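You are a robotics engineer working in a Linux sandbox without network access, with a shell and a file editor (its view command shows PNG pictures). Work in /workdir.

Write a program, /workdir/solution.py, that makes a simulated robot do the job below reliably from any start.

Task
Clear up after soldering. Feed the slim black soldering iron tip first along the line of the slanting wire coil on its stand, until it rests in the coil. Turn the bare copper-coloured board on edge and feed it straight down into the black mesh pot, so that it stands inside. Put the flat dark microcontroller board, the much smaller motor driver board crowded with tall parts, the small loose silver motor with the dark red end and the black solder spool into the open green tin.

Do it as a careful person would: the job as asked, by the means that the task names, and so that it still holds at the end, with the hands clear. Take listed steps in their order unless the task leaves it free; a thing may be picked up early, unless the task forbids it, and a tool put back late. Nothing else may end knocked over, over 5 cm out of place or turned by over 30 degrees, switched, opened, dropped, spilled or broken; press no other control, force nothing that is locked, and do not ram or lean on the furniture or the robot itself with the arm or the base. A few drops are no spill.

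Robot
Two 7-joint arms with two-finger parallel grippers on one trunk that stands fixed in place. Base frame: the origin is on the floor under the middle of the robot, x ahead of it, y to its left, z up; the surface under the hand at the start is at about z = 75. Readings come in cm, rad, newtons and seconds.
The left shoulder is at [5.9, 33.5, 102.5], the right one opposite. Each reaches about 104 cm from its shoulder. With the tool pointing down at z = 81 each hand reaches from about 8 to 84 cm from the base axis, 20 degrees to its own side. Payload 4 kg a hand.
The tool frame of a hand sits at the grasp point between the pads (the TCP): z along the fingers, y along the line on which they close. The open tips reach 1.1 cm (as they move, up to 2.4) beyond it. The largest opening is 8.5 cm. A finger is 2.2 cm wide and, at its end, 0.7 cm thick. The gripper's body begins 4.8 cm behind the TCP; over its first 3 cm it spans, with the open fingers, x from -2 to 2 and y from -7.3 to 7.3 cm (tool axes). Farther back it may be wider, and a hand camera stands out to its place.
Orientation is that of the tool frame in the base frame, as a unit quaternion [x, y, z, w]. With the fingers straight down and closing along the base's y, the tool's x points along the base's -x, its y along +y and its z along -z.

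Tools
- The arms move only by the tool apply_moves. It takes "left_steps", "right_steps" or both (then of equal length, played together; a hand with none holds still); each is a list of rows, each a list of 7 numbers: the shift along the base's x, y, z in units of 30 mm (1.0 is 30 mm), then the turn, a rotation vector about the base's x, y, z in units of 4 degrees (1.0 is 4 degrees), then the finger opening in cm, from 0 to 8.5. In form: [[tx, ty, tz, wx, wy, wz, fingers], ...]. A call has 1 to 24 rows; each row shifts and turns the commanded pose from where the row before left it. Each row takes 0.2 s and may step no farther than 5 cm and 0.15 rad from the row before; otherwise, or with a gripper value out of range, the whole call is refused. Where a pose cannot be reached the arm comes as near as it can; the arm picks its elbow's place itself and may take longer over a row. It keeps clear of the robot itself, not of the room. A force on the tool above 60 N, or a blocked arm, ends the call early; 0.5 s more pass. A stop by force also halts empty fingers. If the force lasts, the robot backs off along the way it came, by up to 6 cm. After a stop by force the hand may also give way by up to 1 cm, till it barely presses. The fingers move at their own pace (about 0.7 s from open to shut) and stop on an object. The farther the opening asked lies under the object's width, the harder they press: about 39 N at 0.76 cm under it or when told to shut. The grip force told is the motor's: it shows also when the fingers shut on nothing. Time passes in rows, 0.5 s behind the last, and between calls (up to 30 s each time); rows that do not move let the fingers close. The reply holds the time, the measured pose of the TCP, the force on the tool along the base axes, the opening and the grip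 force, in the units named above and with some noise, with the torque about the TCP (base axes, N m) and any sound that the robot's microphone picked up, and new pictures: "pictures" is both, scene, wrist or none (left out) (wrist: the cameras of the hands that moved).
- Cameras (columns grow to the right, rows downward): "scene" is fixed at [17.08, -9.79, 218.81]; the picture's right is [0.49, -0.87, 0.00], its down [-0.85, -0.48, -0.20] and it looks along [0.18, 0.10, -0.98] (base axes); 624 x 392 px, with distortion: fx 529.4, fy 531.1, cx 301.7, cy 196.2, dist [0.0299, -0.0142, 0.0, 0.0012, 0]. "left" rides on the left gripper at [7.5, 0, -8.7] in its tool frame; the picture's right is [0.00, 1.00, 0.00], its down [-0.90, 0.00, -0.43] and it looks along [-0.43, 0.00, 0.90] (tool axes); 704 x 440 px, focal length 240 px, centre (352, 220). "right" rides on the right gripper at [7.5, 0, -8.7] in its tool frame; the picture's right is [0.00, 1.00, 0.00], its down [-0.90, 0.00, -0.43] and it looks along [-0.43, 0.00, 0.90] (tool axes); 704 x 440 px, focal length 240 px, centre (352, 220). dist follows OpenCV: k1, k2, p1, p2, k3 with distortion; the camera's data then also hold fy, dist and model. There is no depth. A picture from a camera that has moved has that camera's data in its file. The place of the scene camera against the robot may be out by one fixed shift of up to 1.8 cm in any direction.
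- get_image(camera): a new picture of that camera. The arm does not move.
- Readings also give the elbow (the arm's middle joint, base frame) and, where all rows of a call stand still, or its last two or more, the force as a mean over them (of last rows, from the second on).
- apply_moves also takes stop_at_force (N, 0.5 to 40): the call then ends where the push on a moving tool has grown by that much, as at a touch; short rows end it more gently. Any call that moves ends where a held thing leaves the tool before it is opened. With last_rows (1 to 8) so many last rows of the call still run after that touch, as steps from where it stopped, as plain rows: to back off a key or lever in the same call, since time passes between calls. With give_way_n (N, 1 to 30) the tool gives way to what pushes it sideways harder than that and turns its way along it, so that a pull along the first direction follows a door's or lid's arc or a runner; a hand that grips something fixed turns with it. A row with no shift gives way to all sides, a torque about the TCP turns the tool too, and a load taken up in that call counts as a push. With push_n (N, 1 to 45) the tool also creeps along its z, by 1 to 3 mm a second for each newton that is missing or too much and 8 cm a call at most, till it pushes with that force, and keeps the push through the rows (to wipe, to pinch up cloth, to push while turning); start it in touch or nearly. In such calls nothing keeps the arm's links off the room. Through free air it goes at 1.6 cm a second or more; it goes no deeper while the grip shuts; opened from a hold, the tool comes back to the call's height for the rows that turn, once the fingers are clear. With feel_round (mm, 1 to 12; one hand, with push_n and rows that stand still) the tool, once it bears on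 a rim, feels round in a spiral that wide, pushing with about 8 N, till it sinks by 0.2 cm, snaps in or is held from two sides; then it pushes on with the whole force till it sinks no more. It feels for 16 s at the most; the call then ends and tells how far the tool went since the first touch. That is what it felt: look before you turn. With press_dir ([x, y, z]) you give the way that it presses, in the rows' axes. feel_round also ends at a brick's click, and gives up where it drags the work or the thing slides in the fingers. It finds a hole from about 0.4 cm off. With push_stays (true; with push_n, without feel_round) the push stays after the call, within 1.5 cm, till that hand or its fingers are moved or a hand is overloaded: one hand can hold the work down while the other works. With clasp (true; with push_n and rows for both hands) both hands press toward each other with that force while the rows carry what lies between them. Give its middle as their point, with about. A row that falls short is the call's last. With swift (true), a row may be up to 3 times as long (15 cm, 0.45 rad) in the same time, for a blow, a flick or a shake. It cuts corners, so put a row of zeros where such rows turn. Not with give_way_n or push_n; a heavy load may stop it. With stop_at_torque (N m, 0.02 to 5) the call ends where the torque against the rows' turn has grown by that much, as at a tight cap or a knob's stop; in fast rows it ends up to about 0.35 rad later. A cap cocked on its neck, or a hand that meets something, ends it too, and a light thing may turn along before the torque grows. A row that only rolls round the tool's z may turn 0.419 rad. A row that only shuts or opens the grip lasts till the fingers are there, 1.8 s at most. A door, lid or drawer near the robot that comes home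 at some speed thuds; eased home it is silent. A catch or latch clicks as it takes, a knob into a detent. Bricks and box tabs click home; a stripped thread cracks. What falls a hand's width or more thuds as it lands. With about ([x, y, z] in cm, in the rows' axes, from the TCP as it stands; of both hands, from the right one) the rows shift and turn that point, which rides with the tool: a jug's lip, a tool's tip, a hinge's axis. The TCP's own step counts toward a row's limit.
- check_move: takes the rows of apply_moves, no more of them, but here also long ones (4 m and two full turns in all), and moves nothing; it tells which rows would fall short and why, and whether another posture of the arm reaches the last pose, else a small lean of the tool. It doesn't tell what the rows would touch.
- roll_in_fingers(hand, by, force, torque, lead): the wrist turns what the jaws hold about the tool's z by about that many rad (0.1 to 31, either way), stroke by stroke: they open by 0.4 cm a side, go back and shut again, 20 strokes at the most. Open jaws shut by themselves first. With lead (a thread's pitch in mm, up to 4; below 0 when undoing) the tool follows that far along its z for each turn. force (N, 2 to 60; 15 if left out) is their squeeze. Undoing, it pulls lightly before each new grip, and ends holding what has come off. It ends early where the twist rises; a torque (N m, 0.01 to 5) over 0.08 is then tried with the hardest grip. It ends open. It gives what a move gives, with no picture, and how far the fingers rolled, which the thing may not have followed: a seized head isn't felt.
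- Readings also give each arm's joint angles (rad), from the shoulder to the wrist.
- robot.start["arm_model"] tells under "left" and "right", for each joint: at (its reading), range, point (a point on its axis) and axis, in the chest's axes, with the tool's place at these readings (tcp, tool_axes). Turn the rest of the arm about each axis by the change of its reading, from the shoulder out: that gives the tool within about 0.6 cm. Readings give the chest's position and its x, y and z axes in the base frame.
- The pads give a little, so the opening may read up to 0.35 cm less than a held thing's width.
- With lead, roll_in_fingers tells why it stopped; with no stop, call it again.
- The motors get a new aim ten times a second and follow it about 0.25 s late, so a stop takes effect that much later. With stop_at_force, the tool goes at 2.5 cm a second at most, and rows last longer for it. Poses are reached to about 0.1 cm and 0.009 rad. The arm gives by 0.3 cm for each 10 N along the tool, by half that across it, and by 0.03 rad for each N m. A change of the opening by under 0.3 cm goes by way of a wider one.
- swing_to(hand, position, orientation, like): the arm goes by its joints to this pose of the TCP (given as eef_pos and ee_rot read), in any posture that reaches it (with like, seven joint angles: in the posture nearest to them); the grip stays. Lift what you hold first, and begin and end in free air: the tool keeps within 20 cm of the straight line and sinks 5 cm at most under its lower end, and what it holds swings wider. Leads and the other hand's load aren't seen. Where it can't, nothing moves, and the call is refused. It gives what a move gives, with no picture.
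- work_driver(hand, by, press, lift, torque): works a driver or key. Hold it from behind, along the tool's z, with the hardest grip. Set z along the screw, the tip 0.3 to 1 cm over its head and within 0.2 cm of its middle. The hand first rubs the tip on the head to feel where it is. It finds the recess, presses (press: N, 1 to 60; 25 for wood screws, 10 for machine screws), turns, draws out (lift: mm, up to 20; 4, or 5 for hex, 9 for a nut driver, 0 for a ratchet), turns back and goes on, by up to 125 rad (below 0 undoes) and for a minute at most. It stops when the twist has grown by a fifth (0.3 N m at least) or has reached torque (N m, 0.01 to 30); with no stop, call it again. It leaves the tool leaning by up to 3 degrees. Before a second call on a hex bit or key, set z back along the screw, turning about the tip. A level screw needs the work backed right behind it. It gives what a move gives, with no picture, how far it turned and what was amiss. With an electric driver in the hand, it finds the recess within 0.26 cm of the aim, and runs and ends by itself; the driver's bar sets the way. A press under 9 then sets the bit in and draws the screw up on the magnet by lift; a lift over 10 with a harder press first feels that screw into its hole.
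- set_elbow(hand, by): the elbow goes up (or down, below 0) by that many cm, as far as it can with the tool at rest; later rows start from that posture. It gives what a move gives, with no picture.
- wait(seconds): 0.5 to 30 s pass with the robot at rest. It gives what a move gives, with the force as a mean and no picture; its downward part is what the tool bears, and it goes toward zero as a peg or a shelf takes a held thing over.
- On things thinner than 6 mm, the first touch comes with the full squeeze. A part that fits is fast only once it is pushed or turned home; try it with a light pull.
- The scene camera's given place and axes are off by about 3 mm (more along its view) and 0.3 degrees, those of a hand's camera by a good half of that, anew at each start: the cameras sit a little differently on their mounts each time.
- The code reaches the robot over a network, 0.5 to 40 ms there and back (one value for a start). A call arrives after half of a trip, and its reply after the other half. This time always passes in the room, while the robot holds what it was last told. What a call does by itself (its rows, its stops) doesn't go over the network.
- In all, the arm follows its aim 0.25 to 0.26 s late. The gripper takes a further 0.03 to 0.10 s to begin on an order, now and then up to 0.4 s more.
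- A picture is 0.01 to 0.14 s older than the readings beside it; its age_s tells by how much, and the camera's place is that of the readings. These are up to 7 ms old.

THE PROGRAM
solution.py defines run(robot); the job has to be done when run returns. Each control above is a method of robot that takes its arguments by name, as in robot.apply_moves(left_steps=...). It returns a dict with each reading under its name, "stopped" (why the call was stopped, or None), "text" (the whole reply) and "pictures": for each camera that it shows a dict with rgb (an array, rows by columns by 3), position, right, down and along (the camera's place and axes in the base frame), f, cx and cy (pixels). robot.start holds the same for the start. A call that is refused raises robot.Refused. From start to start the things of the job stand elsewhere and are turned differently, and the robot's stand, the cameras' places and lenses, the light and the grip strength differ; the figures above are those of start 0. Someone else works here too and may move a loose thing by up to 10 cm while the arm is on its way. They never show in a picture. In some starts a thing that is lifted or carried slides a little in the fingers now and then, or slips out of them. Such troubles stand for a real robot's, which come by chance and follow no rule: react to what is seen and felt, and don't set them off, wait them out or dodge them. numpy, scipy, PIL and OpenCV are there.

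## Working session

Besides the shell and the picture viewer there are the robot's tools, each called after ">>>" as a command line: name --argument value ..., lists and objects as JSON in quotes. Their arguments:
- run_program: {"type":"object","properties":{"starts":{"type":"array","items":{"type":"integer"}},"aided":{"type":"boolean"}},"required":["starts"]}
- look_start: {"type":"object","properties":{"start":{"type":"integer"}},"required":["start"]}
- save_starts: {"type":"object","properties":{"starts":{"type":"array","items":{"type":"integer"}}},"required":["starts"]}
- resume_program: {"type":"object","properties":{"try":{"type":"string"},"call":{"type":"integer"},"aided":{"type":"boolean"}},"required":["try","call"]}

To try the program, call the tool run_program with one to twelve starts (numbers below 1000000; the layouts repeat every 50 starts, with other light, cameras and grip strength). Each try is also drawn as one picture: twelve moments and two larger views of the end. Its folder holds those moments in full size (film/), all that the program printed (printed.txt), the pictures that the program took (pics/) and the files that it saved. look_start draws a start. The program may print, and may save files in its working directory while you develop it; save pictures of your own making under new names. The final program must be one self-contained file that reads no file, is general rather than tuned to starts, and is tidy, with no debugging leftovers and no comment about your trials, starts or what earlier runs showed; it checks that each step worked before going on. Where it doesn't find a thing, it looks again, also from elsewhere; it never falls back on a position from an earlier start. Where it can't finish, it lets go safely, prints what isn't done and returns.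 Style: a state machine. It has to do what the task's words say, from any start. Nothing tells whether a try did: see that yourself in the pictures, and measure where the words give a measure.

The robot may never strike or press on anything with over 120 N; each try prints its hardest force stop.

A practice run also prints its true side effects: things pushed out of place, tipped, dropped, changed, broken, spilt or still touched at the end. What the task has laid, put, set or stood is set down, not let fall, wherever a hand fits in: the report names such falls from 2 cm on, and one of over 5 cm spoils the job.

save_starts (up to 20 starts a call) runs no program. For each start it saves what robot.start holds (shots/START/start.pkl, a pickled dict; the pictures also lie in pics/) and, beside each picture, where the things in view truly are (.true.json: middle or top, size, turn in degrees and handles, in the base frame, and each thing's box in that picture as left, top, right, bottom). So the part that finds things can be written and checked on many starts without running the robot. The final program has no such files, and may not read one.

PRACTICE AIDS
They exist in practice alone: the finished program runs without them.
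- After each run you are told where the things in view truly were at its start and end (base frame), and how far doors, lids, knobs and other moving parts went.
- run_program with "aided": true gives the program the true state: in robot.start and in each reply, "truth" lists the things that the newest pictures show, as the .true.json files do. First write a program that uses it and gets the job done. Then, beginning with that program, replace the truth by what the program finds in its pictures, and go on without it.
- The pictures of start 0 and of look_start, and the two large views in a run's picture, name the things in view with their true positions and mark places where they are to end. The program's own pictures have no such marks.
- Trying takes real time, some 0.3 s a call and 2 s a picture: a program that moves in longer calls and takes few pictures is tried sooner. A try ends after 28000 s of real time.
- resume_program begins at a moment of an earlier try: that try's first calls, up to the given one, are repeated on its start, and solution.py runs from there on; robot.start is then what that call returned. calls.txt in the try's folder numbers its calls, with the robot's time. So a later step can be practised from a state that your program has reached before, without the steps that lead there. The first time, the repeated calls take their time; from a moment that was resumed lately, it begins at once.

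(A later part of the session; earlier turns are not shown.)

```bash
cd /workdir; cat src/e_world.py src/z_dev.py
```

```text
# ---------------------------------------------------------------- what is known, and planning

PARTS = ('controller', 'spool', 'driver', 'motor')          # what goes into the tin, the largest first
HOVER = 10.0                                    # a grasp begins this far back along the fingers
CARRY = BENCH + 6.3                             # height of a carried thing's underside
RELEASE = 0.6                                   # how far the fingers open to let a thing go
BEFORE_COIL = (-2.15, 3.05, 0.0)                # ahead, rise and tilt of the iron, see coil_pose
SEATED = (1.8, -2.4, 3.0)
SLOTS = {'controller': (-5.0, 1.0), 'spool': (5.8, 0.0), 'driver': (1.6, 3.4), 'motor': (1.4, -3.2)}        # in the tin's frame


def models_of(name):
    return [model for model in MODELS if model.name == name]


def crowding(room):
    """What it costs to pass something this closely."""
    return np.where(room < 0.1, np.inf, 2.5 * np.maximum(0.0, 1.3 - room) ** 2)


def coil_pose(stand, ahead, rise, tilt, side=0.0, roll=0.0):
    """The iron with its shoulder this far ahead of, above and beside the coil's mouth, and flatter than the coil by `tilt`."""
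    top = turn(COIL_AXIS, roll) @ np.cross(COIL_AXIS, [0, 1, 0])
    R = turn([0, 1, 0], tilt) @ np.column_stack([-COIL_AXIS, np.cross(top, -COIL_AXIS), top])
    return stand @ Pose(COIL_MOUTH + (-ahead, side, rise) - R @ SHOULDER, R)


def leaning_board(pot, azimuth, foot):
    """The board in the pot with its foot this far off the middle, leaning on the wall on that side."""
    reach = np.sqrt(POT_RADIUS ** 2 - 2.5 ** 2)
    lean = np.arcsin((reach - np.clip(foot, -reach, reach)) / 6.6)
    up, across = heading(azimuth) * np.sin(lean) + UP * np.cos(lean), heading(azimuth + 90)
    middle = np.array([*pot.p[:2], POT_FLOOR]) + foot * heading(azimuth) + 3.3 * up
    return Pose(middle, np.column_stack([across, up, np.cross(across, up)]))


def pot_poses(pot, load, azimuth, side):
    """The hand's way with the board: over the pot, down in it, the foot set off the middle, and the top tipped to the wall."""
    upright = pointing_down(azimuth)
    toward = side * upright[:, 1]
    foot = np.array([np.clip(load.pose.p[0], -0.4, 0.4), 0, load.pose.apply(corners(bounds(load.model)))[:, 2].max()])

    def hand(point, offset, z, lean):
        R = turn(np.cross(toward, UP), lean) @ upright
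        return Pose(np.array([*pot.p[:2], z]) + offset * toward - R @ point, R)

    return (hand(foot, 0.2, POT_RIM + 1.5, 0), hand(foot, 0.2, POT_FLOOR + 2.5, 0), hand(foot, 1.0, POT_FLOOR + 0.8, 4.5),
            hand([0, 0, tip_reach(0.8)], 1.75, POT_FLOOR + 6.15, 13.5))


def load_of(match, grasp):
    return Load(match.model, grasp.tool.inverse(), grasp.width)


class World:
    """Where the things are thought to be, and what the hands can do among them."""

    def __init__(self):
        self.things = {}                        # name -> Match
        self.clutter = np.zeros((0, 3))         # points on everything else that rises from the bench
        self.free_spots = np.zeros((0, 2))      # bare places on the bench
        self.failed = []                        # (hand, tool pose) of grasps that came to nothing

    def obstacles(self, without=(), extra=()):
        return Obstacles([m for name, m in self.things.items() if name not in without] + list(extra), self.clutter)

    def in_tin(self, point):
        tin = self.things.get('tin')
        return bool(tin) and bool(np.all(abs(tin.pose.local(point)[:2]) < np.array(tin.model.size[:2]) / 2 - 0.5))

    def floor_at(self, name, point):
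        return TIN_FLOOR if name != 'tin' and self.in_tin(point) else BENCH

    def seated_iron(self):
        return Match(models_of('iron')[0], coil_pose(self.things['stand'].pose, *SEATED), 1.0)

    def unclaimed(self, name):
        """Tells the places that no other small thing takes up."""
        def allowed(xs, ys):
            free = np.ones(xs.shape, bool)
            for other, match in self.things.items():
                if other != name and other in (*PARTS, 'stand') and name in PARTS:
                    free &= np.hypot(xs - match.pose.p[0], ys - match.pose.p[1]) > 0.45 * min(match.model.size[:2]) + 0.8
            return free
        return allowed

    def candidates(self, name, evidence, count):
        """The likely places of a thing, the likeliest first; the fringes of the work area are less likely."""
        def odds(match):
            x, y, _ = match.pose.p
            cluttered = np.sum(np.linalg.norm(self.clutter - match.pose.p, axis=1) < 5) > 40
            fringe = max(ramp(x, 74, 88), ramp(abs(y), 58, 68), cluttered)
            return match.score / match.model.sure * min(1, match.seen / 0.8) * (1 - 0.4 * fringe)

        matches = [m for model in models_of(name) for m in evidence.search(model, count=count, allowed=self.unclaimed(name))]
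        return [match for cost, match in by_cost((-odds(m), m) for m in matches) if -cost > 0.55][:count]

    def spot(self, name, views, around, radius):
        """The best match for a thing within this radius, in any of its resting positions."""
        matches = []
        unclaimed = self.unclaimed(name)
        half = radius + max(model.radius for model in models_of(name)) + 1.5
        evidence = Evidence(views, (*(around[:2] - half), *(around[:2] + half)), 14 if radius < 5 else 8)
        for model in models_of(name):
            for match in evidence.search(model, self.floor_at(name, around), 1, lambda xs, ys: unclaimed(xs, ys)
                                         & (np.hypot(xs - around[0], ys - around[1]) < radius)):
                floor = self.floor_at(name, match.pose.p)
                matches.append(evidence.polish(model, *match.pose.p[:2], match.pose.yaw, floor, thorough=True))
        return max((m for m in matches if m.seen > 0.45), key=lambda m: m.score / m.model.sure, default=None)

    def covered(self, place, views):
        """Whether something lies on this place of the tin's floor."""
        evidence = Evidence(views, (*(place[:2] - 3), *(place[:2] + 3)), 8)
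        plane, points = evidence.plane(TIN_FLOOR + 1), place[:2] + circle(0.8)
        return evidence.grid.sample(plane['green'], points).mean() < 0.6 * evidence.grid.sample(plane['seen'], points).mean()

    def update(self, match):
        """Takes a new sighting; tells how far the thing is from where it was thought to be."""
        old = self.things.get(match.model.name)
        if old is None or old.model is not match.model:
            self.things[match.model.name] = match
            return np.inf
        turned = wrap(match.pose.yaw - old.pose.yaw, match.model.period) if match.model.period else 0.0
        pose = standing(*match.pose.p[:2], old.pose.yaw + turned, match.pose.p[2])
        self.things[match.model.name] = replace(match, pose=pose)
        return float(np.linalg.norm(pose.p - old.pose.p) + abs(np.radians(turned)) * max(match.model.size) / 2)

    def map_clutter(self, views, evidence):
        """Notes what else is on the bench, and where it is bare."""
        cloud = stereo_points(views)
        plane = evidence.plane(BENCH + 0.3)
        rows, cols = np.nonzero(np.hypot(plane['edge'], plane['edge45']) > 0.45)
        litter = np.column_stack([evidence.grid.xs[cols], evidence.grid.ys[rows], np.full(len(rows), BENCH)])
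        for match in self.things.values():
            cloud = cloud[solid_distance(match.model, match.pose.local(cloud)) > 2.0]
            litter = litter[solid_distance(match.model, match.pose.local(litter)) > 2.0]
        hull = cv2.convexHull(np.array([m.pose.p[:2] for m in self.things.values()], np.float32))

        def inset(points):
            return np.array([cv2.pointPolygonTest(hull, point, True) for point in points[:, :2].tolist()])

        solid = cKDTree(cloud).query_ball_point(cloud, 3.0, return_length=True) > 20
        aloft = (cloud[:, 2] > BENCH + 5) & (inset(cloud) < -12)
        propellers = [m.pose.apply(SURFACES[m.model]) for m in evidence.search(models_of('propeller')[0], count=2) if m.sure]
        self.clutter = np.vstack([cloud[solid | aloft], *propellers])
        spots = np.mgrid[36.0:72:2, -30:45:2].reshape(2, -1).T
        bare = cKDTree(litter[:, :2]).query_ball_point(spots, 4.5, return_length=True) < 12
        self.free_spots = spots[bare & (inset(spots) > 1.0)]

    def route(self, hand, goal):
        """Waypoints that bring the hand to the goal clear of everything, or None."""
        start, obstacles = hand.pose, self.obstacles()
        opening = hand.load.width if hand.load else max(hand.width, hand.aim)
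        ends = [(pose, obstacles.room(pose, opening, hand.load) - 0.1) for pose in (start, goal)]
        floor = min(BENCH + 4, *(lowest_point(pose, opening, hand.load) for pose in (start, goal))) - 0.4

        def passable(pose, margin):
            needed = min(margin, *(room + 0.2 * (pose.gap(end) @ np.array([1, 0.15])) for end, room in ends))
            return lowest_point(pose, opening, hand.load) > floor and obstacles.room(pose, opening, hand.load) >= needed

        def at(pose, z):
            return pose.shifted((z - pose.p[2]) * UP)

        top = max(start.p[2], goal.p[2])
        detours = [[], [Pose(start.p, goal.R)], [Pose(goal.p, start.R)]]
        for z in top + np.array([0.0, 3, 6, 10, 15]):
            detours += [[at(start, z)], [at(goal, z)], [at(start, z), at(goal, z)]]
        for x, y, z in itertools.product((42, 52), hand.sign * np.array([8, 20, 34]), (top, top + 5, top + 11)):
            hub = np.array([x, y, z], float)
            detours += [[Pose(hub, start.R)], [Pose(hub, goal.R)], [Pose(hub, start.R), Pose(hub, goal.R)],
                        [start.back(6), Pose(hub, start.R), Pose(hub, goal.R), goal.back(6)]]

        def effort(vias):
            chain = [start, *vias, goal]
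            rise = max(pose.p[2] for pose in chain) - top
            return sum(a.gap(b)[0] + 1 for a, b in zip(chain, chain[1:])) + (3 * rise if hand.load else 0)

        detours = sorted((v for v in detours if all(np.isfinite(hand.strain(pose)) for pose in v)), key=effort)
        checks = 0
        for margin, vias in itertools.product((2.0, 0.9), detours):
            chain = [start, *vias, goal]
            if all(passable(pose, margin) for a, b in zip(chain, chain[1:]) for pose in hand.between(a, b, 1.2, 5)):
                if hand.can_follow(chain[1:]):
                    return chain[1:]
                checks += 1
                if checks > 10:
                    break
        return None

    def look_poses(self, hand, point, distance, azimuth):
        """Poses that put a point in the clear part of the picture, the best first."""
        obstacles, options = self.obstacles(), []
        asides = (0.45, -0.45) if hand.load else (0,)
        for offset, pitch, extra, aside in itertools.product((0, 25, -25, 50, -50, 90, -90), (0, 15, -15, 30, 45), (0, 5, 12), asides):
            R = pointing_down(azimuth + offset, pitch)
            pose = Pose(point - R @ (CAMERA.p + (distance + extra) * unit([-0.16, aside, 1])), R)
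            options.append((abs(offset) / 50 + abs(pitch) / 25 + extra / 6 + hand.strain(pose), pose))
        return (pose for _, pose in by_cost(options)
                if obstacles.room(pose, 8.5, hand.load) > 2.0 and lowest_point(pose, 0.0, hand.load) > CARRY - 0.1)

    @staticmethod
    def lift(obstacles, tool, load, height):
        """The roomier way to raise a thing by this much: straight up or along the fingers."""
        ways = [UP, tool.R[:, 2] / tool.R[2, 2]]
        rooms = [min(obstacles.room(tool.shifted(way * h), load.width, load) for h in np.linspace(1, height, 4)) for way in ways]
        return tool.shifted(ways[int(rooms[1] > rooms[0] + 0.2)] * height)

    def picks(self, hands, match, obstacles):
        """The ways in which these hands can take a thing, as (cost, (hand, grasp)), the best first."""
        def strain(way):
            hand, grasp = way
            tool = match.pose @ grasp.tool
            failures = sum(other is hand and tool.gap(pose) @ np.array([1, 0.1]) < 2.2 for other, pose in self.failed)
            return hand.strain(tool) + hand.strain(tool.back(HOVER)) + (0.5 if hand.side == 'right' else 0) + failures

        def tightness(way):
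            tool, opening = match.pose @ way[1].tool, way[1].opening
            cost = crowding(obstacles.room(tool.back(HOVER), opening) - 0.7)
            return cost + crowding(min(obstacles.room(tool.back(d), opening) for d in (0, 1.5, 3, 6)))

        ways = by_cost((grasp.cost, (hand, grasp)) for hand in hands for grasp in GRASPS[match.model.name])
        return cheapest_first(cheapest_first(ways, strain), tightness)

    @staticmethod
    def place_cost(hand, load, place, obstacles):
        """What it takes to lower a load straight down to this place and open the fingers."""
        tool = place @ load.pose.inverse()
        cost = hand.strain(tool) + hand.strain(tool.back(HOVER))
        if np.isinf(cost):
            return cost
        rooms = [obstacles.room(tool.shifted(h * UP), min(load.width + RELEASE, 8.5), load) for h in (0, 2, 4, 6)]
        return cost + 0.1 * crowding(min(rooms))

    def tin_places(self, hand, load):
        """The free places in the tin for a load, as (cost, pose), the best first."""
        tin, obstacles = self.things['tin'].pose, self.obstacles(without=[load.model.name])
        grid, levels = Grid(-24, -22, 24, 22, 5), np.arange(0, 9, 0.25)
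        gaps = obstacles.gaps(tin, grid, levels)
        spots = np.mgrid[-6.4:6.5:0.2, -4.4:4.5:0.2].reshape(2, -1).T
        detours = 0.7 * np.linalg.norm(spots - SLOTS[load.model.name], axis=1)
        for name in PARTS[:PARTS.index(load.model.name)]:
            if name not in self.things or not self.in_tin(self.things[name].pose.p):
                detours += np.maximum(5 - np.linalg.norm(spots - SLOTS[name], axis=1), 0)
        spots, detours = spots[np.argsort(detours)], np.sort(detours)
        strides = np.array([1, grid.shape[1], grid.shape[0] * grid.shape[1]])
        starts = np.round((spots - grid.origin) * grid.per_cm).astype(int) @ strides[:2]
        body = np.vstack([SURFACES[load.model], load.pose.local(finger_points(round(min(load.width + RELEASE, 8.5), 1)))])
        options = []
        for rise, yaw in itertools.product((0, 1.5), range(0, 360, 15 if load.model.round else 45)):
            if rise and not yaw and options:
                break
            lying = standing(0, 0, yaw, TIN_FLOOR - BENCH + rise)
            cells = np.floor(lying.apply(body) * (grid.per_cm, grid.per_cm, 4) + (0.5, 0.5, 0)).astype(int)
            offsets = np.unique(cells[(cells[:, 2] >= 0) & (cells[:, 2] < len(levels))] @ strides)
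            open_spots = np.flatnonzero(gaps.ravel()[starts[:, None] + offsets[::12]].min(axis=1) > 0.1)[:600]
            rooms = gaps.ravel()[starts[open_spots, None] + offsets].min(axis=1)
            costs = detours[open_spots] + 0.4 * crowding(rooms) + 2 * rise
            options += by_cost((costs[k], tin @ lying.shifted([*spots[open_spots[k]], 0])) for k in np.argsort(costs)[:3])
        return cheapest_first(by_cost(options), lambda place: self.place_cost(hand, load, place, obstacles))

    def bench_places(self, hand, load, near):
        """Bare places on the bench for a load, well away from the other things, the best first."""
        name = load.model.name
        obstacles = self.obstacles(without=[name], extra=[self.seated_iron()] if name != 'iron' and 'stand' in self.things else [])
        gaps = cKDTree(obstacles.points[obstacles.points[:, 2] < BENCH + 14, :2]).query(self.free_spots)[0]
        gaps = gaps - np.hypot(*load.model.size[:2]) / 2
        ranks = np.linalg.norm(self.free_spots - near[:2], axis=1) / 10 + np.maximum(4 - gaps, 0)
        for k in np.argsort(ranks):
            if gaps[k] > -1.5:
                places = [standing(*self.free_spots[k], yaw) for yaw in range(0, 360, 30)]
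                turns = by_cost((hand.pose.gap(place @ load.pose.inverse())[1] / 180, place) for place in places)
                options = cheapest_first(turns, lambda place: 3 * self.place_cost(hand, load, place, obstacles))
                yield from (place for cost, place in itertools.islice(options, 6) if cost < 3.5)

    def feed_cost(self, hand, load, roll):
        """What it takes to feed the iron into the coil, with the hand rolled about the coil's line."""
        obstacles, stand = self.obstacles(without=['iron', 'stand']), self.things['stand'].pose
        tools = [coil_pose(stand, *key, roll=roll) @ load.pose.inverse()
                 for key in ((2.6, -2.4, 2), (1.1, -0.4, 9), (-0.9, 1.2, 9), (-2.9, 4.1, 0))]
        room = min(obstacles.room(tool, 2.4, load) for tool in [*tools, tools[0].back(4)])
        return abs(roll) / 25 + crowding(room) + sum(hand.strain(tool) for tool in tools) / 2

    def meetings(self, giver, taker, overlap):
        """Both hands' poses for passing the board, the best first."""
        obstacles, options = self.obstacles(), []
        for spot, z, swing in itertools.product(self.free_spots[::2], BENCH + np.array([6.5, 9, 12, 16]), (0, 20, -20)):
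            give, take = hand_over_poses(np.array([*spot, z]), swing, giver.load, overlap)
            strain = giver.strain(give) + giver.strain(give.back(6)) + taker.strain(take) + taker.strain(take.back(7))
            options.append(((z - BENCH) / 3 + abs(swing) / 40 + give.gap(giver.pose)[0] / 30 + strain, (give, take)))
        return ((give, take) for _, (give, take) in by_cost(options)
                if lowest_point(give, 6.5, giver.load) > BENCH + 1.5
                and min(obstacles.room(give.back(d), 6.5, giver.load) for d in (0, 6)) > 2.5
                and min(obstacles.room(take.back(d), 2.0) for d in (0, 7)) > 2.5)

    def pot_ways(self, hand):
        """The ways to stand the board in the pot, as (azimuth, side), the best first."""
        obstacles, options = self.obstacles(without=['pot']), []
        for way in itertools.product(range(-120, 151, 15), (1, -1)):
            poses = pot_poses(self.things['pot'].pose, hand.load, *way)
            room = min(obstacles.room(pose, 0.8) for pose in poses)
            options.append((abs(way[0]) / 90 + sum(map(hand.strain, poses)) / 2 + float(crowding(room - 0.5)), way))
        return (way for _, way in by_cost(options))


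def hand_over_poses(centre, swing, load, overlap):
    """Both hands' poses with the board between them, its free end raised toward the right."""
    board = load.pose
    end = -np.sign(board.R[:, 1] @ -UP)         # the end that points away from the giving hand's wrist
    toward = turn(UP, swing) @ np.array([0, -np.cos(np.radians(40)), np.sin(np.radians(40))])
    across = unit(np.cross(end * toward, UP))
    R = np.column_stack([across, end * toward, np.cross(across, end * toward)])
    giver = Pose(centre, R) @ board.inverse()
    return giver, taking_pose(giver @ board, end, overlap)


def taking_pose(board, end, overlap):
    """The pose that takes one end of the board by its faces."""
    z = -end * board.R[:, 1]
    x = board.R[:, 0] * np.sign(board.R[0, 0])
    return Pose(board.apply([0, 0, 0.08]) - z * (3.3 - overlap + tip_reach(0.16)), np.column_stack([x, np.cross(z, x), z]))



# ---- development tracing
import pickle, time, traceback, functools
TR={'tin':'battery tin','board':'copper perfboard','pot':'pen pot','stand':'iron stand','iron':'cordless soldering iron','controller':'microcontroller board','driver':'motor driver board','motor':'small brushed motor','spool':'solder spool'}
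RESUME=None; LIMIT=650
def pm(m): return m and (MODELS.index(m.model),m.pose.p,m.pose.R)
def snapshot(j):
    return dict(things={k:pm(m) for k,m in j.world.things.items()},clutter=j.world.clutter,spots=j.world.free_spots,done=set(j.done),roll=j.roll,lost=pm(j.lost),step=j.step,subject=j.subject,hand=j.hand.side,
      hands={h.side:dict(mount=(h.mount.p,h.mount.R),colour=h.bench_colour,aim=h.aim,load=h.load and (*pm(h.load),h.load.width)) for h in j.hands})
def restore(j,s):
    j.world.things={k:Match(MODELS[v[0]],Pose(v[1],v[2]),1.0) for k,v in s['things'].items()}; j.world.clutter=s['clutter'].astype(float); j.world.free_spots=s['spots']
    j.roll=s.get('roll',0); l=s.get('lost'); j.lost=l and Match(MODELS[l[0]],Pose(l[1],l[2]),0); j.done=s['done']; j.step=s['step']; j.subject=s['subject']; j.hand=getattr(j,s['hand'])
    for h in j.hands:
        d=s['hands'][h.side]; h.mount=Pose(*d['mount']); h.bench_colour=d['colour']; h.aim=d['aim']; l=d['load']; h.load=l and Load(MODELS[l[0]],Pose(l[1],l[2]),l[3])
class Spy:
    def __init__(s,robot):
        s.r=robot; s.start=robot.start; s.Refused=robot.Refused; s.log=[]; s.snaps={}; s.held={}; s.q={}; s.n=RESUME[0] if RESUME else 0; s.files=0; s.truth={}; s.last=robot.start; s.state=''; s.job=None; s.note(robot.start); s.t0=time.process_time()
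    def note(s,rep):
        for x in rep.get('truth') or []:
            k=x['name']+('_top' if 'top' in x else ''); o=s.truth.get(k)
            if o and k in TR.values() and 'centre' in x and np.linalg.norm(np.subtract(o['centre'],x['centre']))>0.25 and x['centre'][2]<82 and not any(h.load and TR[h.load.model.name]==k for h in s.job.hands): print('   TRUTH',k,o['centre'],'->',x['centre'],x['yaw'],x.get('tilt'))
            s.truth[k]=x
        if 'clock' in rep: s.last=rep
        if s.n>LIMIT+(RESUME[0] if RESUME else 0): raise RuntimeError('call limit')
        for h in ('left','right'):
            q=rep.get(h+'_joint angles')
            if q is not None and abs(q[0])>1.7 and abs(abs(q[0])-s.q.get(h,0))>0.35: s.q[h]=abs(q[0]); print(f'   [{s.n}] Q',h,np.round(q,1),rep[h+'_eef_pos'])
        for h in s.job.hands if s.job and 'left_eef_pos' in rep else ():
            t=h.load and [x for x in rep.get('truth') or [] if x['name']==TR[h.load.model.name] and 'centre' in x]
            if not h.load: s.held.pop(h.side,None)
            if t:
                tool=Pose(np.array(rep[h.side+'_eef_pos']),Rotation.from_quat(rep[h.side+'_ee_rot']).as_matrix()); P=tool@h.load.pose; t=t[0]
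                d=(t['centre']-P.apply([0,0,h.load.model.size[2]/2]))@tool.R
                a=t.get('tilt',0)-np.degrees(np.arccos(min(1,abs(P.R[2,0 if h.load.model.name=='iron' else 2])))); a=a if t.get('tilt',0)<=90 else 0
                o=s.held.get(h.side)
                if o is None or np.linalg.norm(o[0]-d)>0.22 or abs(o[1]-a)>3: print(f'   [{s.n}] HELD {h.load.model.name} off',d.round(2),round(a,1),'w',rep[h.side+'_grip_width'],'z',round(P.p[2],1)); s.held[h.side]=d,a
        return rep
    def apply_moves(s,**k):
        s.n+=1; rep=s.note(s.r.apply_moves(**k)); h='left' if 'left_steps' in k else 'right'
        if rep['stopped']: print(f"   [{s.n}] {rep['clock']} {h} {rep['stopped'][:60]} p{rep[h+'_eef_pos']} F{rep[h+'_contact_force']} w{rep[h+'_grip_width']}")
        for w in ('thud','click','crack','sound','heard'):
            if w in rep['text']: i=rep['text'].index(w); print('   SOUND',rep['text'][max(0,i-30):i+60].replace('\n',' ')); break
        return rep
    def swing_to(s,**k):
        s.n+=1; rep=s.note(s.r.swing_to(**k)); print(f'   [{s.n}] SWING',rep['text'][:100],rep[k['hand']+'_joint angles']); return rep
    def check_move(s,**k):
        s.n+=1; rep=s.r.check_move(**k)
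        if 'short' in rep['text']: print(f'   [{s.n}] check',rep['text'][:170])
        return rep
    def get_image(s,camera):
        s.n+=1; rep=s.note(s.r.get_image(camera=camera)); pic=dict(rep['pictures'][camera]); pic['png']=cv2.imencode('.png',pic.pop('rgb'))[1]
        h=s.job.left if camera=='left' else s.job.right
        s.log.append(dict(tag=s.state,n=s.n,cam=camera,pic=pic,truth=dict(s.truth),width=h.width,tool=(h.pose.p,h.pose.R),mount=(h.mount.p,h.mount.R),colour=h.bench_colour,subject=s.job.subject,
            load=h.load and (MODELS.index(h.load.model),h.load.pose.p,h.load.pose.R,h.load.width),things={k:(MODELS.index(m.model),m.pose.p,m.pose.R) for k,m in s.job.world.things.items()}))
        if len(s.log)>=70: s.flush()
        return rep
    def flush(s):
        pickle.dump(s.log,open(f'log{s.files:02d}.pkl','wb')); s.files+=1; s.log=[]
def trace(spy):
    def state(n):
        f=getattr(Job,n)
        def g(self):
            spy.snaps[spy.n]=(n,snapshot(self)); spy.state=n; print(f'[{spy.n}] {n} {self.step}/{self.subject} t={spy.last["clock"]} cpu={time.process_time()-spy.t0:.0f}'); return f(self)
        setattr(Job,n,g)
    for n in 'survey move_aside take_iron aim_iron feed_iron leave_iron take_board hand_over feed_board check_board take_part place_part check_part recover find_lost review finish'.split(): state(n)
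    def show(m):
        if m is None: return 'None'
        t=spy.truth.get(TR[m.model.name]); e=''
        if t and spy.start.get('truth'): e=f" err {(m.pose.p[:2]-t['centre'][:2]).round(2)} {wrap(m.pose.yaw-t['yaw']-90*(m.model.name=='iron'),m.model.period or 1):.1f}"
        return f'{m.model.name}#{MODELS.index(m.model)} {m.score:.2f} seen {m.seen:.2f} {m.pose.p.round(2)} {m.pose.yaw:.0f}{e}'
    def after(cls,n,say):
        f=getattr(cls,n)
        def g(*a,**k):
            r=f(*a,**k); say(r,*a); return r
        setattr(cls,n,g)
    after(World,'spot',lambda r,w,name,views,around,radius: print(f'   [{spy.n}] spot r{radius} v{len(views)}',show(r)))
    def mapped(r,w,*a):
        for m in w.things.values(): print('   survey',show(m))
        pickle.dump((w.clutter,w.free_spots),open('clutter.pkl','wb')); print('   clutter',len(w.clutter),'spots',len(w.free_spots))
    after(World,'map_clutter',mapped)
    after(Job,'calibrate',lambda r,j,h,p: print('   mount',h.side,h.mount.p.round(2),np.degrees(Rotation.from_matrix(h.mount.R).as_rotvec()).round(2)))
    after(Sight,'shift',lambda r,s,m,p: print(f'   [{spy.n}] shift',{3:'coil',4:'handle'}[len(m)],r[0][:2].round(2),round(r[1],2)))
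    after(Job,'board_lean',lambda r,j: print(f'   [{spy.n}] lean',r))
    after(World,'covered',lambda r,*a: print(f'   [{spy.n}] covered',r))
    after(Job,'in_place',lambda r,j,n,v: print(f'   [{spy.n}] in_place',n,r))
    after(Hand,'fingers',lambda r,h,o: print(f"   [{spy.n}] fingers {h.side} {o:.2f} w{h.width} g{spy.last[h.side+'_grip_force']} F{spy.last[h.side+'_contact_force']} p{h.pose.p} z{h.pose.R[:,2].round(2)} az{h.azimuth(h.pose):.0f}"))
def run(robot):
    spy=Spy(robot); trace(spy); job=spy.job=Job(spy)
    try:
        if RESUME:
            restore(job,pickle.loads(RESUME[2])); job.run(getattr(job,RESUME[1]))
        else: job.run()
    except Exception: traceback.print_exc(); print(traceback.format_exc())
    spy.flush(); pickle.dump(spy.snaps,open("snaps.pkl","wb"))
    for k in TR.values():
        t=spy.truth.get(k)
        if t and k in (TR['iron'],TR['board']): print('END',k,t['centre'],t['yaw'],t.get('tilt'))
    print('setbacks',{k:v for k,v in job.setbacks.items() if v},'done',len(job.done),'\n'+'.\n'*0)
```

```bash
cd /workdir; sed -n 1,330p src/f_job.py
```

```text
# ---------------------------------------------------------------- the job

STEPS = ('iron', 'board', *PARTS)
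GOALS = {'iron': 'stand', 'board': 'pot', **dict.fromkeys(PARTS, 'tin')}
TRIES = 9                                       # setbacks after which a step is given up
OVERLAP = 1.2                                   # how far the pads reach over the board's faces
SURVEY_ROWS = ((45, 116, 12, (49, 38, 27, 16, 5)),          # camera x, z, pitch and the stops in y
               (56, 116, 14, (0.5, 10.5, 21.5, 32.5, 43.5, 53)),
               (64, 119, 22, (49, 38, 27, 16, 5)))


class Job:
    """The state machine: each state is a method that does its part and returns the next state."""

    def __init__(self, robot):
        readings = dict(robot.start)
        self.robot = robot
        self.hands = self.left, self.right = Hand(robot, 'left', readings), Hand(robot, 'right', readings)
        self.world = World()
        self.done = set()
        self.setbacks = dict.fromkeys(('survey', *STEPS), 0)
        self.step = 'survey'                    # the step that is under way
        self.subject = None                     # the thing that is being moved for it
        self.hand = self.left                   # the hand that moves it
        self.roll = 0.0                         # of the left hand about the coil's line
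        self.lost = None                        # where a thing was when it left the fingers
        self.set_aside = set()
        self.reviews = 0

    def run(self, state=None):
        state = state or self.survey
        while state:
            try:
                state = state()
            except (Trouble, self.robot.Refused) as trouble:
                print(f'{self.step}: {trouble}')
                self.setbacks[self.step] += 1
                if isinstance(trouble, Dropped):
                    self.lost = trouble.match
                state = self.recover if self.setbacks[self.step] < TRIES + 4 else self.finish

    # ------------------------------------------------------------ moving and looking

    def travel(self, hand, goal):
        self.first_reached(hand, [goal])

    def first_reached(self, hand, options, goal_of=lambda option: option):
        """Goes to the goal of the first option to which there is a clear way, and returns that option."""
        if hand.wound_up:
            self.unwind(hand)
        for option in itertools.islice(options, 6):
            route = self.world.route(hand, goal_of(option))
            if route:
                hand.move(*route)
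                return option
        raise Trouble(f'no clear way for the {hand.side} hand')

    def unwind(self, hand):
        """Brings the arm back into its usual posture, high above everything."""
        high = Pose(np.array([46.0, np.clip(hand.pose.p[1], -36, 36), 116.0]), pointing_down(0))
        for goal in (high, Pose(high.p, pointing_down(hand.azimuth(hand.pose))), hand.pose.shifted((116 - hand.pose.p[2]) * UP)):
            route = self.world.route(hand, goal)
            if route:
                hand.move(*route)
                hand.swing(high)
                return

    def park(self, hand):
        if hand.pose.gap(hand.home)[0] > 2:
            self.travel(hand, hand.home)

    def begin(self, hand):
        """Gives the bench to one hand."""
        self.park(self.right if hand is self.left else self.left)
        self.hand = hand

    def nearer_hand(self, point):
        return self.left if point[1] > -12 else self.right

    def look_at(self, hand, point, distance, azimuth):
        self.first_reached(hand, self.world.look_poses(hand, point, distance, azimuth))
        return hand.look()

    def inspect(self, hand, match, azimuths=()):
        """Close pictures of the place where a thing should be."""
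        rise, distance = {'tin': (2, 25), 'pot': (9.8, 18), 'iron': (0, 22)}.get(match.model.name, (1, 20))
        point = np.array([*match.pose.p[:2], BENCH + rise])
        return [self.look_at(hand, point, distance, azimuth) for azimuth in [*azimuths] or [hand.azimuth(hand.pose)]]

    def scan(self, hand, stops):
        """Pictures from high above, where nothing is in the way."""
        views = []
        for x, y, z, pitch in stops:
            R = pointing_down(0, pitch)
            pose = Pose(np.array([x, y, z], float) - R @ CAMERA.p, R)
            if views:
                hand.move(pose)
            else:
                self.travel(hand, pose)
            views.append(hand.look())
        return views

    def scan_bench(self):
        views = {}
        for hand in self.hands:
            self.begin(hand)
            views[hand] = self.scan(hand, [(x, y * hand.sign, z, pitch) for x, z, pitch, ys in SURVEY_ROWS for y in ys])
        return views

    def verify(self, name, evidence, hand=None):
        """Goes through the likely places of a thing, and looks closely at each until it is found."""
        for candidate in self.world.candidates(name, evidence, 4):
            looker = hand or self.nearer_hand(candidate.pose.p)
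            self.begin(looker)
            if any(self.world.look_poses(looker, candidate.pose.p, 20, 0)):
                match = self.world.spot(name, self.inspect(looker, candidate, (-35, 35)), candidate.pose.p, 3)
                if match and match.sure:
                    self.world.things[name] = match
                    return True
        return False

    def seek(self, name, around, hand):
        """Looks for a thing that isn't where it was: round that place, then over the whole bench."""
        x, y = np.clip(around[0], 48, 62), np.clip(around[1] * hand.sign, -4, 42) * hand.sign
        self.begin(hand)
        views = self.scan(hand, [(x - 4, y - 8, 116, 12), (x - 4, y + 8, 116, 12), (x + 2, y, 117, 20)])
        area = (*np.maximum(around[:2] - 25, WORK_AREA[:2]), *np.minimum(around[:2] + 25, WORK_AREA[2:]))
        if not self.verify(name, Evidence(views, area, 6), hand if hand.load else None):
            self.seek_everywhere(name)

    def seek_everywhere(self, name):
        if any(hand.load for hand in self.hands):
            raise Trouble(f'the {name} is not where it was')
        if not self.verify(name, Evidence(sum(self.scan_bench().values(), []), WORK_AREA, 6)):
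            self.setbacks[self.step] += 2
            raise Trouble(f'the {name} is not to be found')

    def sighted(self, name, views):
        """Finds a thing again in new pictures; tells how far it is from where it was thought to be, or None."""
        for radius in (2.5, 14):
            match = self.world.spot(name, views, self.world.things[name].pose.p, radius)
            if match and match.sure:
                return self.world.update(match)
        return None

    def follow(self, hand, name, views):
        """Like sighted, but looks from elsewhere if the thing doesn't show in these pictures."""
        moved = self.sighted(name, views)
        if moved is None:
            self.withdraw(hand, 4)
            moved = self.sighted(name, self.inspect(hand, self.world.things[name], hand.azimuth(hand.pose) * 0.6 + np.array([-30, 30])))
        if moved is None:
            self.seek(name, self.world.things[name].pose.p, hand)
            self.begin(hand)
        return np.inf if moved is None else moved

    def stays(self, hand, name):
        """Whether a thing is still where it was; if it is, the hand too ends where it was."""
        here = hand.pose
        if self.follow(hand, name, [hand.look()]) > 0.8:
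            return False
        if hand.pose.gap(here)[0] > 1:
            self.travel(hand, here.back(4))
            hand.move(here)
        return True

    def locate(self, hand, name, azimuths=()):
        """Looks closely at a thing until it is found where it was expected."""
        for _ in range(4):
            if self.follow(hand, name, self.inspect(hand, self.world.things[name], azimuths)) < 1.5:
                return
        raise Trouble(f'the {name} is not to be pinned down')

    def in_place(self, name, view):
        """Whether a thing still shows where it was, if only in part."""
        match = self.world.things[name]
        x, y, z = match.pose.p
        half = match.model.radius + 2
        again = Evidence([view], (x - half, y - half, x + half, y + half), 12).polish(match.model, x, y, match.pose.yaw, z)
        turned = np.radians(wrap(again.pose.yaw - match.pose.yaw)) * match.model.radius if match.model.period else 0
        return again.score > 0.8 * match.model.sure and np.hypot(again.pose.gap(match.pose)[0], turned) < 0.45

    def coil_shift(self, view):
        """How far the coil stands from where it is thought to be, or None if it doesn't show there."""
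        coil = coil_pose(self.world.things['stand'].pose, 1.69, -2.42, 0)
        sight = Sight(view, coil.p)
        shift, score = sight.shift(COIL_MARKS, sight.facing(coil))
        return shift if score > 0.3 and abs(shift @ coil.R[:, 1]) < 0.7 and np.linalg.norm(shift) < 1.15 else None

    def iron_rests(self):
        """Looks whether the iron's handle stands out of the coil."""
        self.begin(self.left)
        for azimuth in (10, -40, 60):
            views = self.inspect(self.left, self.world.things['stand'], [azimuth])
            match = self.world.spot('stand', views, self.world.things['stand'].pose.p, 12)
            if match and match.sure:
                self.world.update(match)
            seated = self.world.seated_iron()
            sight = Sight(views[0], seated.pose.p)
            if sight.shift(HANDLE_MARKS, sight.facing(seated.pose))[1] > 0.45:
                self.world.things['iron'] = seated
                return True
        return False

    def board_lean(self):
        """Looks into the pot; tells how far the board leans in it, or None if it isn't there."""
        self.begin(self.right)
        views = self.inspect(self.right, self.world.things['pot'], (-50, 10, 60))
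        self.follow(self.right, 'pot', views)
        pot = self.world.things['pot'].pose
        sights = [Sight(view, pot.p + 4 * UP) for view in views]

        def score(v):
            return np.mean([sight.score(SHADED_BOARD_MARKS, leaning_board(pot, 20 * v[0], v[1])) for sight in sights])

        best, top = climb(score, np.array(max(itertools.product(np.arange(0, 18, 0.75), np.arange(-2.7, 2.7, 0.6)), key=score)), 0.2)
        return float(np.degrees(np.arccos(leaning_board(pot, 20 * best[0], best[1]).R[2, 1]))) if top > 0.2 else None

    def lie_in_tin(self, hand, names):
        """Looks into the tin; tells which of these things show in it."""
        self.begin(hand)
        views = self.inspect(hand, self.world.things['tin'])
        before = self.world.things['tin'].pose
        if self.follow(hand, 'tin', views) > 1.5:
            moved = self.world.things['tin'].pose @ before.inverse()
            self.world.things |= {name: replace(self.world.things[name], pose=moved @ self.world.things[name].pose) for name in names}
            views = self.inspect(hand, self.world.things['tin'])
        shown = set()
        for name in names:
            place = self.world.things[name].pose.p
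            match = self.world.spot(name, views, place, 3.5)
            if match and match.sure and self.world.in_tin(match.pose.p):
                self.world.update(match)
                shown.add(name)
            elif self.world.covered(place, views):
                shown.add(name)
        return shown

    # ------------------------------------------------------------ picking up and setting down

    def approach(self, hand, name, options):
        """Brings the hand just before a thing, for the best of the grasps that `options` yields; returns that grasp."""
        def hover(grasp):
            hand.aim = grasp.opening
            return (self.world.things[name].pose @ grasp.tool).back(HOVER)

        self.begin(hand)
        for _ in range(4):
            grasp = self.first_reached(hand, options(), hover)
            if not self.stays(hand, name):
                continue
            tool = self.world.things[name].pose @ grasp.tool
            if not hand.can_follow([tool]):
                self.world.failed += [(hand, tool)] * 4
                continue
            hand.move(tool.back(4.5))
            if self.stays(hand, name):
                return grasp
        raise Trouble(f'the {name} does not stay put')

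    def pick(self, hand, name, options, height):
        """Takes a thing and lifts it by this height."""
        grasp = self.approach(hand, name, options)
        match = self.world.things[name]
        tool = match.pose @ grasp.tool
        self.world.failed.append((hand, tool))
        hand.settle(tool.back(4.5))
        blocked = hand.creep(tool.back(0.7), step=0.5, guard=3.0)
        if not blocked:
            hand.settle(tool.back(0.7))
            hand.creep(tool.back(-0.4 if name == 'board' else 0), step=0.1, guard=2.0)
        if blocked or hand.pose.p[2] > tool.p[2] + 0.45:
            raise Trouble(f'the fingers met something beside the {name}')
        hand.fingers(grasp.width - 1.3)
        if abs(hand.width - grasp.width + 0.05) > 0.5:
            hand.fingers(grasp.opening)
            raise Trouble(f'the fingers missed the {name}')
        self.world.failed.pop()
        tool = hand.pose
        held = tool @ grasp.tool.inverse()
        offset = match.pose.p - held.p
        held = standing(*(held.p + offset - tool.R[:, 1] * (offset @ tool.R[:, 1]))[:2], held.yaw, match.pose.p[2])
        hand.load = Load(match.model, tool.inverse() @ held, hand.width)
        del self.world.things[name]
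        hand.glide(self.world.lift(self.world.obstacles(), tool, hand.load, height), step=1.0)

    def set_down(self, hand, place):
        """Lowers the load onto a place from above it, lets go and draws back."""
        load = hand.load
        tool = place @ load.pose.inverse()
        hand.settle(tool.shifted((hand.pose.p[2] - tool.p[2]) * UP))
        if not hand.creep(tool.shifted(1.0 * UP), step=0.5, guard=2.5):
            hand.creep(tool.shifted((BENCH - 0.6 - place.p[2]) * UP), step=0.15, guard=2.0)
        if hand.pose.p[2] > tool.p[2] + 1.5:
            raise Trouble(f'the {load.model.name} met something on its way down')
        hand.let_go(RELEASE)
        self.world.things[load.model.name] = Match(load.model, place, 1.0)
        self.withdraw(hand, HOVER)

    def withdraw(self, hand, distance):
        """Takes the hand out from among the things, along the fingers or straight up."""
        obstacles, tool = self.world.obstacles(), hand.pose
        ways = [-tool.R[:, 2], UP]
        rooms = [sum(min(obstacles.room(tool.shifted(way * d), hand.width, hand.load), 1) for d in np.linspace(0.5, distance, 10))
                 - 5 * np.isinf(hand.strain(tool.shifted(way * distance))) for way in ways]
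        hand.glide(tool.shifted(ways[int(rooms[1] > rooms[0] + 0.3)] * distance), step=1.5)

    @staticmethod
    def above(hand, place):
        return (place @ hand.load.pose.inverse()).shifted((CARRY - place.p[2]) * UP)

    def put_down(self, hand, places):
        """Sets the load on the first of these places on the bench that can be reached."""
        self.begin(hand)
        self.set_down(hand, self.first_reached(hand, places, lambda place: self.above(hand, place)))

    def lower_and_leave(self, hand):
        """Lowers the load just as it is held until it bears on something, and lets go of it."""
        hand.creep(hand.pose.shifted((BENCH - 0.5 - lowest_point(hand.pose, hand.width, hand.load)) * UP), step=0.3, guard=2.0)
        self.lost = Match(hand.load.model, hand.pose @ hand.load.pose, 0.0)
        hand.let_go(1.2)
        self.withdraw(hand, HOVER)

    # ------------------------------------------------------------ ways to do each step

    def ways(self, name, hands):
        """The ways to take a thing on to its goal, as (cost, (hand, grasp)), the best first."""
        world, match, judged = self.world, self.world.things[name], {}
```

```bash
cd /workdir; sed -n 331,680p src/f_job.py
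```

```text
        def onward(way):
            hand, grasp = way
            load = load_of(match, grasp)
            if name == 'iron':
                return min(world.feed_cost(hand, load, roll) for roll in (0, 15, -15))
            if name == 'board':
                return 0.0 if grasp.width < 6 else np.inf
            kind = hand.side, round(grasp.width, 1), *np.round(grasp.tool.R[2], 2)
            if kind not in judged:
                judged[kind] = next(world.tin_places(hand, load), None)
            return max(judged[kind][0] - 2.0, 0.0) if judged[kind] else np.inf

        hands = [hand for hand in hands if name in PARTS or hand is self.left]
        return cheapest_first(itertools.islice(world.picks(hands, match, world.obstacles(without=[name])), 60), onward)

    def take(self, hand, name, height):
        self.pick(hand, name, lambda: (grasp for _, (_, grasp) in self.ways(name, [hand])), height)

    def handy_places(self, hand, load, near):
        """Places on the bench from which the left hand takes the load again with ease."""
        name = load.model.name
        obstacles = self.world.obstacles(without=[name])

        def handy(place):
            picks = self.world.picks([self.left], Match(load.model, place, 1.0), obstacles)
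            return any(name != 'board' or grasp.width < 6 for _, (_, grasp) in itertools.takewhile(lambda way: way[0] < 1.5, picks))

        return filter(handy, itertools.islice(self.world.bench_places(hand, load, near), 100))

    def aside_ways(self, name, hands):
        """The ways to take a thing to a handy place, as (hand, grasp), the best first."""
        match = self.world.things[name]
        picks = itertools.islice(self.world.picks(hands, match, self.world.obstacles(without=[name])), 5)
        return (way for _, way in picks if any(self.handy_places(way[0], load_of(match, way[1]), match.pose.p)))

    def shut_in_by_iron(self):
        """A thing that could hardly be taken once the iron's handle stands out over it."""
        for name in STEPS[1:]:
            match = self.world.things.get(name)
            if match and name not in self.set_aside | self.done and match.pose.gap(self.world.things['stand'].pose)[0] < 16:
                later = self.world.obstacles(without=STEPS, extra=[self.world.seated_iron()])
                costs = [next(self.world.picks(self.hands, match, obstacles), (np.inf,))[0]
                         for obstacles in (self.world.obstacles(without=[name]), later)]
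                if costs[1] > max(costs[0] + 1.5, 3.0):
                    return name
        return None

    def calibrate(self, hand, point):
        self.begin(hand)
        views = [self.look_at(hand, point, distance, azimuth - 20 * hand.sign)
                 for distance, azimuth in ((27, -70), (20, -20), (27, 30), (20, 90))]
        mount, matched = calibrate(views, point)
        if matched > 30:
            hand.mount = mount

    # ------------------------------------------------------------ states

    def survey(self):
        """Finds the things and the clutter round them, and how the cameras sit."""
        for hand in self.hands:
            hand.aim = 0.3
            hand.move(hand.pose.shifted(max(0, hand.home.p[2] - hand.pose.p[2]) * UP), hand.home)
        views = self.scan_bench()
        for hand in self.hands:
            hand.bench_colour = bench_colour(views[hand])
            for view in views[hand]:
                view.correct(hand.mount, hand.bench_colour)
        everything = sum(views.values(), [])
        evidence = Evidence(everything, WORK_AREA, 6)
        self.world = World()
        names = ('tin', 'pot', 'stand', 'board', 'iron', 'motor', 'spool', 'controller', 'driver')
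        for name in names:
            self.world.things |= {name: match for match in self.world.candidates(name, evidence, 3)[:1]}
        self.world.map_clutter(everything, evidence)
        for hand, name in ((self.right, 'board'), (self.left, 'stand')):
            if name in self.world.things:
                self.calibrate(hand, self.world.things[name].pose.p)
                for view in views[hand]:
                    view.correct(hand.mount, hand.bench_colour)
        evidence = Evidence(everything, WORK_AREA, 6)
        for name in names:
            match = self.world.things.get(name)
            if match:
                match = self.world.things[name] = evidence.polish(match.model, *match.pose.p[:2], match.pose.yaw, BENCH, thorough=True)
            if not (match and match.sure or self.verify(name, evidence)):
                self.world.things.pop(name, None)
        return self.choose

    def choose(self):
        """Takes up the first step that is still open, or what has to be moved for it."""
        things = self.world.things
        waiting = [s for s in STEPS if s not in self.done and self.setbacks[s] < TRIES]
        if not waiting:
            return self.review
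        self.step = self.subject = waiting[0]
        for name in (self.step, GOALS[self.step]):
            if name not in things:
                self.seek_everywhere(name)
        if self.step == 'iron':
            self.subject = self.shut_in_by_iron()
            if self.subject:
                return self.move_aside
        for name in waiting if self.step in PARTS else waiting[:1]:
            way = next(self.ways(name, self.hands), None) if name in things else None
            if way and way[0] < 6 + self.setbacks[self.step]:
                self.step, self.subject, self.hand = name, name, way[1][0]
                return {'iron': self.take_iron, 'board': self.take_board}.get(name, self.take_part)
        match = things[self.step]
        if self.step in PARTS and self.world.in_tin(match.pose.p):
            self.done.add(self.step)
            return self.choose
        neighbours = sorted((n for n in waiting[1:] if n in things and things[n].pose.gap(match.pose)[0] < 13),
                            key=lambda n: things[n].pose.gap(match.pose)[0])
        for name in (self.step, *neighbours):
            if name not in self.set_aside and any(self.aside_ways(name, self.hands)):
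                self.subject = name
                return self.move_aside
        self.set_aside.clear()
        self.world.failed.clear()
        raise Trouble('no grasp has room')

    def move_aside(self):
        """Puts a thing on a bare place of the bench, to clear the way or to pass it across."""
        name = self.subject
        self.set_aside.add(name)
        hand = next(self.aside_ways(name, self.hands), (None,))[0]
        if hand:
            self.pick(hand, name, lambda: (grasp for _, grasp in self.aside_ways(name, [hand])), CARRY - BENCH)
            self.put_down(hand, self.handy_places(hand, hand.load, (hand.pose @ hand.load.pose).p))
            self.locate(hand, name)
        return self.choose

    def take_iron(self):
        self.begin(self.left)
        self.locate(self.left, 'stand', (-60, 0, 60))
        self.take(self.left, 'iron', 3.0)
        return self.aim_iron

    def aim_iron(self):
        """Brings the tip before the coil's mouth, and makes sure that both are where they are thought to be."""
        hand = self.left
        for _ in range(4):
            stand = self.world.things['stand']
            rolls = by_cost((self.world.feed_cost(hand, hand.load, roll), roll) for roll in (0, 15, -15, 30, -30))

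            def tool(roll, back=1.5):
                iron = coil_pose(stand.pose, *BEFORE_COIL, roll=roll)
                return iron.shifted(-back * iron.R[:, 0]) @ hand.load.pose.inverse()

            self.roll = self.first_reached(hand, (roll for _, roll in rolls), tool)
            hand.creep(tool(self.roll, 0), step=0.4, guard=3.0)
            shift = self.coil_shift(hand.look())
            if shift is not None:
                across = stand.pose.R[:, 1]
                self.world.things['stand'] = replace(stand, pose=stand.pose.shifted(across * (shift @ across)))
                return self.feed_iron
            hand.glide(tool(self.roll))
            self.locate(hand, 'stand', (45, 110))
        raise Trouble('the coil does not show before the tip')

    def feed_iron(self):
        """Feeds the iron into the coil, which its handle fills closely.

        Held a little flatter than the coil, the tip draws the light stand into line and the lower side of the
        shoulder enters first. Then the iron is straightened and goes down to its seat.
        """
        hand, stand = self.left, self.world.things['stand']

        def go(*keys, side=0.0, step=0.3, guard=4.0):
            tools = [coil_pose(stand.pose, *key, side, self.roll) @ hand.load.pose.inverse() for key in keys]
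            return hand.creep(*tools, step=step, guard=guard)

        def where():
            """How far the shoulder is ahead of, beside and above the coil's mouth."""
            return (stand.pose.local((hand.pose @ hand.load.pose).apply(SHOULDER)) - COIL_MOUTH) * (-1, 1, 1)

        def draw_out(*keys):
            ahead, side, rise = where()
            go((ahead - 0.75 * max(0.4 - rise, 0), max(rise, 0.4), 2.2), side=side)
            go(*keys)

        entered = not go(BEFORE_COIL, (-1.4, 2.0, 2), (-0.85, 1.2, 9))
        for side in (0, 0.15, -0.15, 0) if entered else ():
            go((0.55, 0.1, 9), (1.15, -0.8, 9), side=side, step=0.12, guard=3.0)
            ahead, _, rise = where()
            stopped = go((ahead - 0.07, rise + 0.1, 9), (ahead - 0.07, rise + 0.1, 2.2), (ahead + 0.75 * (rise + 3.2), -3.2, 2.2),
                         side=side, step=0.15, guard=3.0)
            ahead, side, rise = where()
            if rise < -1.7 and stopped:
                drift = stand.pose.R @ (SEATED[0] - ahead + 0.75 * (SEATED[1] - rise), side, 0)
                self.world.things['stand'] = replace(stand, pose=stand.pose.shifted(drift))
                return self.leave_iron
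            if rise < -1.7:
                break
            draw_out((-2.25, 1.2, 9), (-0.85, 1.2, 9))
        ahead = where()[0] + 0.75 * where()[2]
        draw_out((ahead - 0.9, 1.2, 2.2), (ahead - 3.4, 4.5, 2.2))
        raise Trouble('the iron does not go into the coil')

    def leave_iron(self):
        hand = self.left
        hand.let_go(1.2)
        self.world.things['iron'] = self.world.seated_iron()
        hand.glide(hand.pose.back(7))
        if not self.iron_rests():
            raise Dropped(self.world.things.pop('iron'))
        self.done.add('iron')
        return self.choose

    def take_board(self):
        self.take(self.left, 'board', 3.0)
        return self.hand_over

    def hand_over(self):
        """Passes the board to the right hand, which takes it by its faces and so can stand it on edge."""
        left, right, model = self.left, self.right, self.left.load.model
        right.aim = 2.0
        giver, _ = self.first_reached(right, self.world.meetings(left, right, OVERLAP), lambda poses: poses[1].back(14))
        self.travel(left, giver)
        board = left.pose @ left.load.pose
        taker = taking_pose(board, np.sign(board.R[2, 1]), OVERLAP)
        right.move(taker.back(3))
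        right.settle(taker.back(3))
        if right.creep(taker, step=0.5, guard=3.0):
            raise Trouble('the right hand met the board')
        right.settle(taker)
        right.fingers(0)
        if right.width < 0.08:
            right.fingers(2.0)
            raise Trouble('the right hand missed the board')
        right.load = Load(model, right.pose.inverse() @ board, right.width)
        left.let_go(1.5)
        left.glide(left.pose.back(6), step=1.5)
        return self.feed_board

    def feed_board(self):
        """Feeds the board down into the pot, and leaves it close to the wall, where it stands too steeply to slide."""
        hand = self.right
        self.begin(hand)
        for _ in range(4):
            way = self.first_reached(hand, self.world.pot_ways(hand), lambda w: pot_poses(self.world.things['pot'].pose, hand.load, *w)[0])
            if self.stays(hand, 'pot'):
                break
        else:
            raise Trouble('the pot does not stay put')
        over, inside, footed, tipped = pot_poses(self.world.things['pot'].pose, hand.load, *way)
        hand.settle(over.back(-0.5))
        if not hand.creep(inside, step=0.5, guard=2.0):
            hand.settle(inside)
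            hand.creep(footed, footed.shifted(-2.0 * UP), step=0.15, guard=2.0)
        if hand.pose.p[2] > footed.p[2] + 0.6:
            hand.glide(Pose(over.p, hand.pose.R), step=0.8)
            raise Trouble('the board met something on its way into the pot')
        hand.let_go(0.64)
        hand.glide(tipped, step=0.25)
        hand.glide(tipped.back(1.2), step=0.3)
        hand.glide(tipped.back(2.5), tipped.back(2.5).shifted(5 * UP))
        return self.check_board

    def check_board(self):
        lean = self.board_lean()
        if lean is None:
            raise Dropped(Match(models_of('board')[0], self.world.things['pot'].pose, 0.0))
        if lean < 35:
            self.done.add('board')
        else:
            print('The board has slid down in the pot, out of the reach of the fingers.')
            self.setbacks['board'] = TRIES
        return self.choose

    def take_part(self):
        self.take(self.hand, self.subject, CARRY - BENCH)
        return self.place_part

    def place_part(self):
        hand = self.hand
        for _ in range(4):
            _, place = self.first_reached(hand, self.world.tin_places(hand, hand.load), lambda found: self.above(hand, found[1]))
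            if self.in_place('tin', hand.look()):
                self.set_down(hand, place)
                return self.check_part
            self.locate(hand, 'tin')
        raise Trouble('the tin does not stay put')

    def check_part(self):
        if not self.lie_in_tin(self.hand, [self.subject]):
            raise Dropped(self.world.things.pop(self.subject))
        self.done.add(self.subject)
        return self.choose

    def recover(self):
        """Draws the hands back and puts down what they hold, so that a step can begin anew."""
        for hand in sorted(self.hands, key=lambda hand: bool(hand.load)):
            if lowest_point(hand.pose, hand.width, hand.load) < CARRY - 0.5 or not hand.load and hand.pose.p[2] < BENCH + 20:
                self.withdraw(hand, 6)
        for hand in self.hands:
            if hand.load and hand.load.width < 1:
                return self.feed_board
            if hand.load:
                self.put_down(hand, self.world.bench_places(hand, hand.load, hand.pose.p))
        return self.find_lost if self.lost else self.survey if self.step == 'survey' else self.choose

    def find_lost(self):
        """Looks for what has left the fingers, first in its goal if it was close to that."""
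        name, place = self.lost.model.name, self.lost.pose.p
        goal = self.world.things.get(GOALS[name])
        self.lost = None
        self.set_aside.discard(name)
        if goal and np.linalg.norm((goal.pose.p - place)[:2]) < 8:
            if name == 'iron' and self.iron_rests():
                self.done.add(name)
                return self.choose
            if name == 'board' and self.board_lean() is not None:
                return self.check_board
        self.seek(name, place, self.hand)
        return self.choose

    def review(self):
        """Looks once more at all that has been done, and takes up again what doesn't hold."""
        self.reviews += 1
        parts = [name for name in PARTS if name in self.done]
        undone = set(parts) - self.lie_in_tin(self.left, parts) if parts else set()
        if 'iron' in self.done and not self.iron_rests():
            undone.add('iron')
        for name in undone:
            self.done.remove(name)
            del self.world.things[name]
        return self.choose if undone and self.reviews < 3 else self.finish

    def finish(self):
        for hand in self.hands:
            try:
                if hand.load:
                    self.lower_and_leave(hand)
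                self.park(hand)
            except (Trouble, self.robot.Refused) as trouble:
                print(trouble)
        left_over = [step for step in STEPS if step not in self.done]
        print('Not done: ' + ', '.join(left_over) if left_over else 'All done.')


def run(robot):
    Job(robot).run()
```

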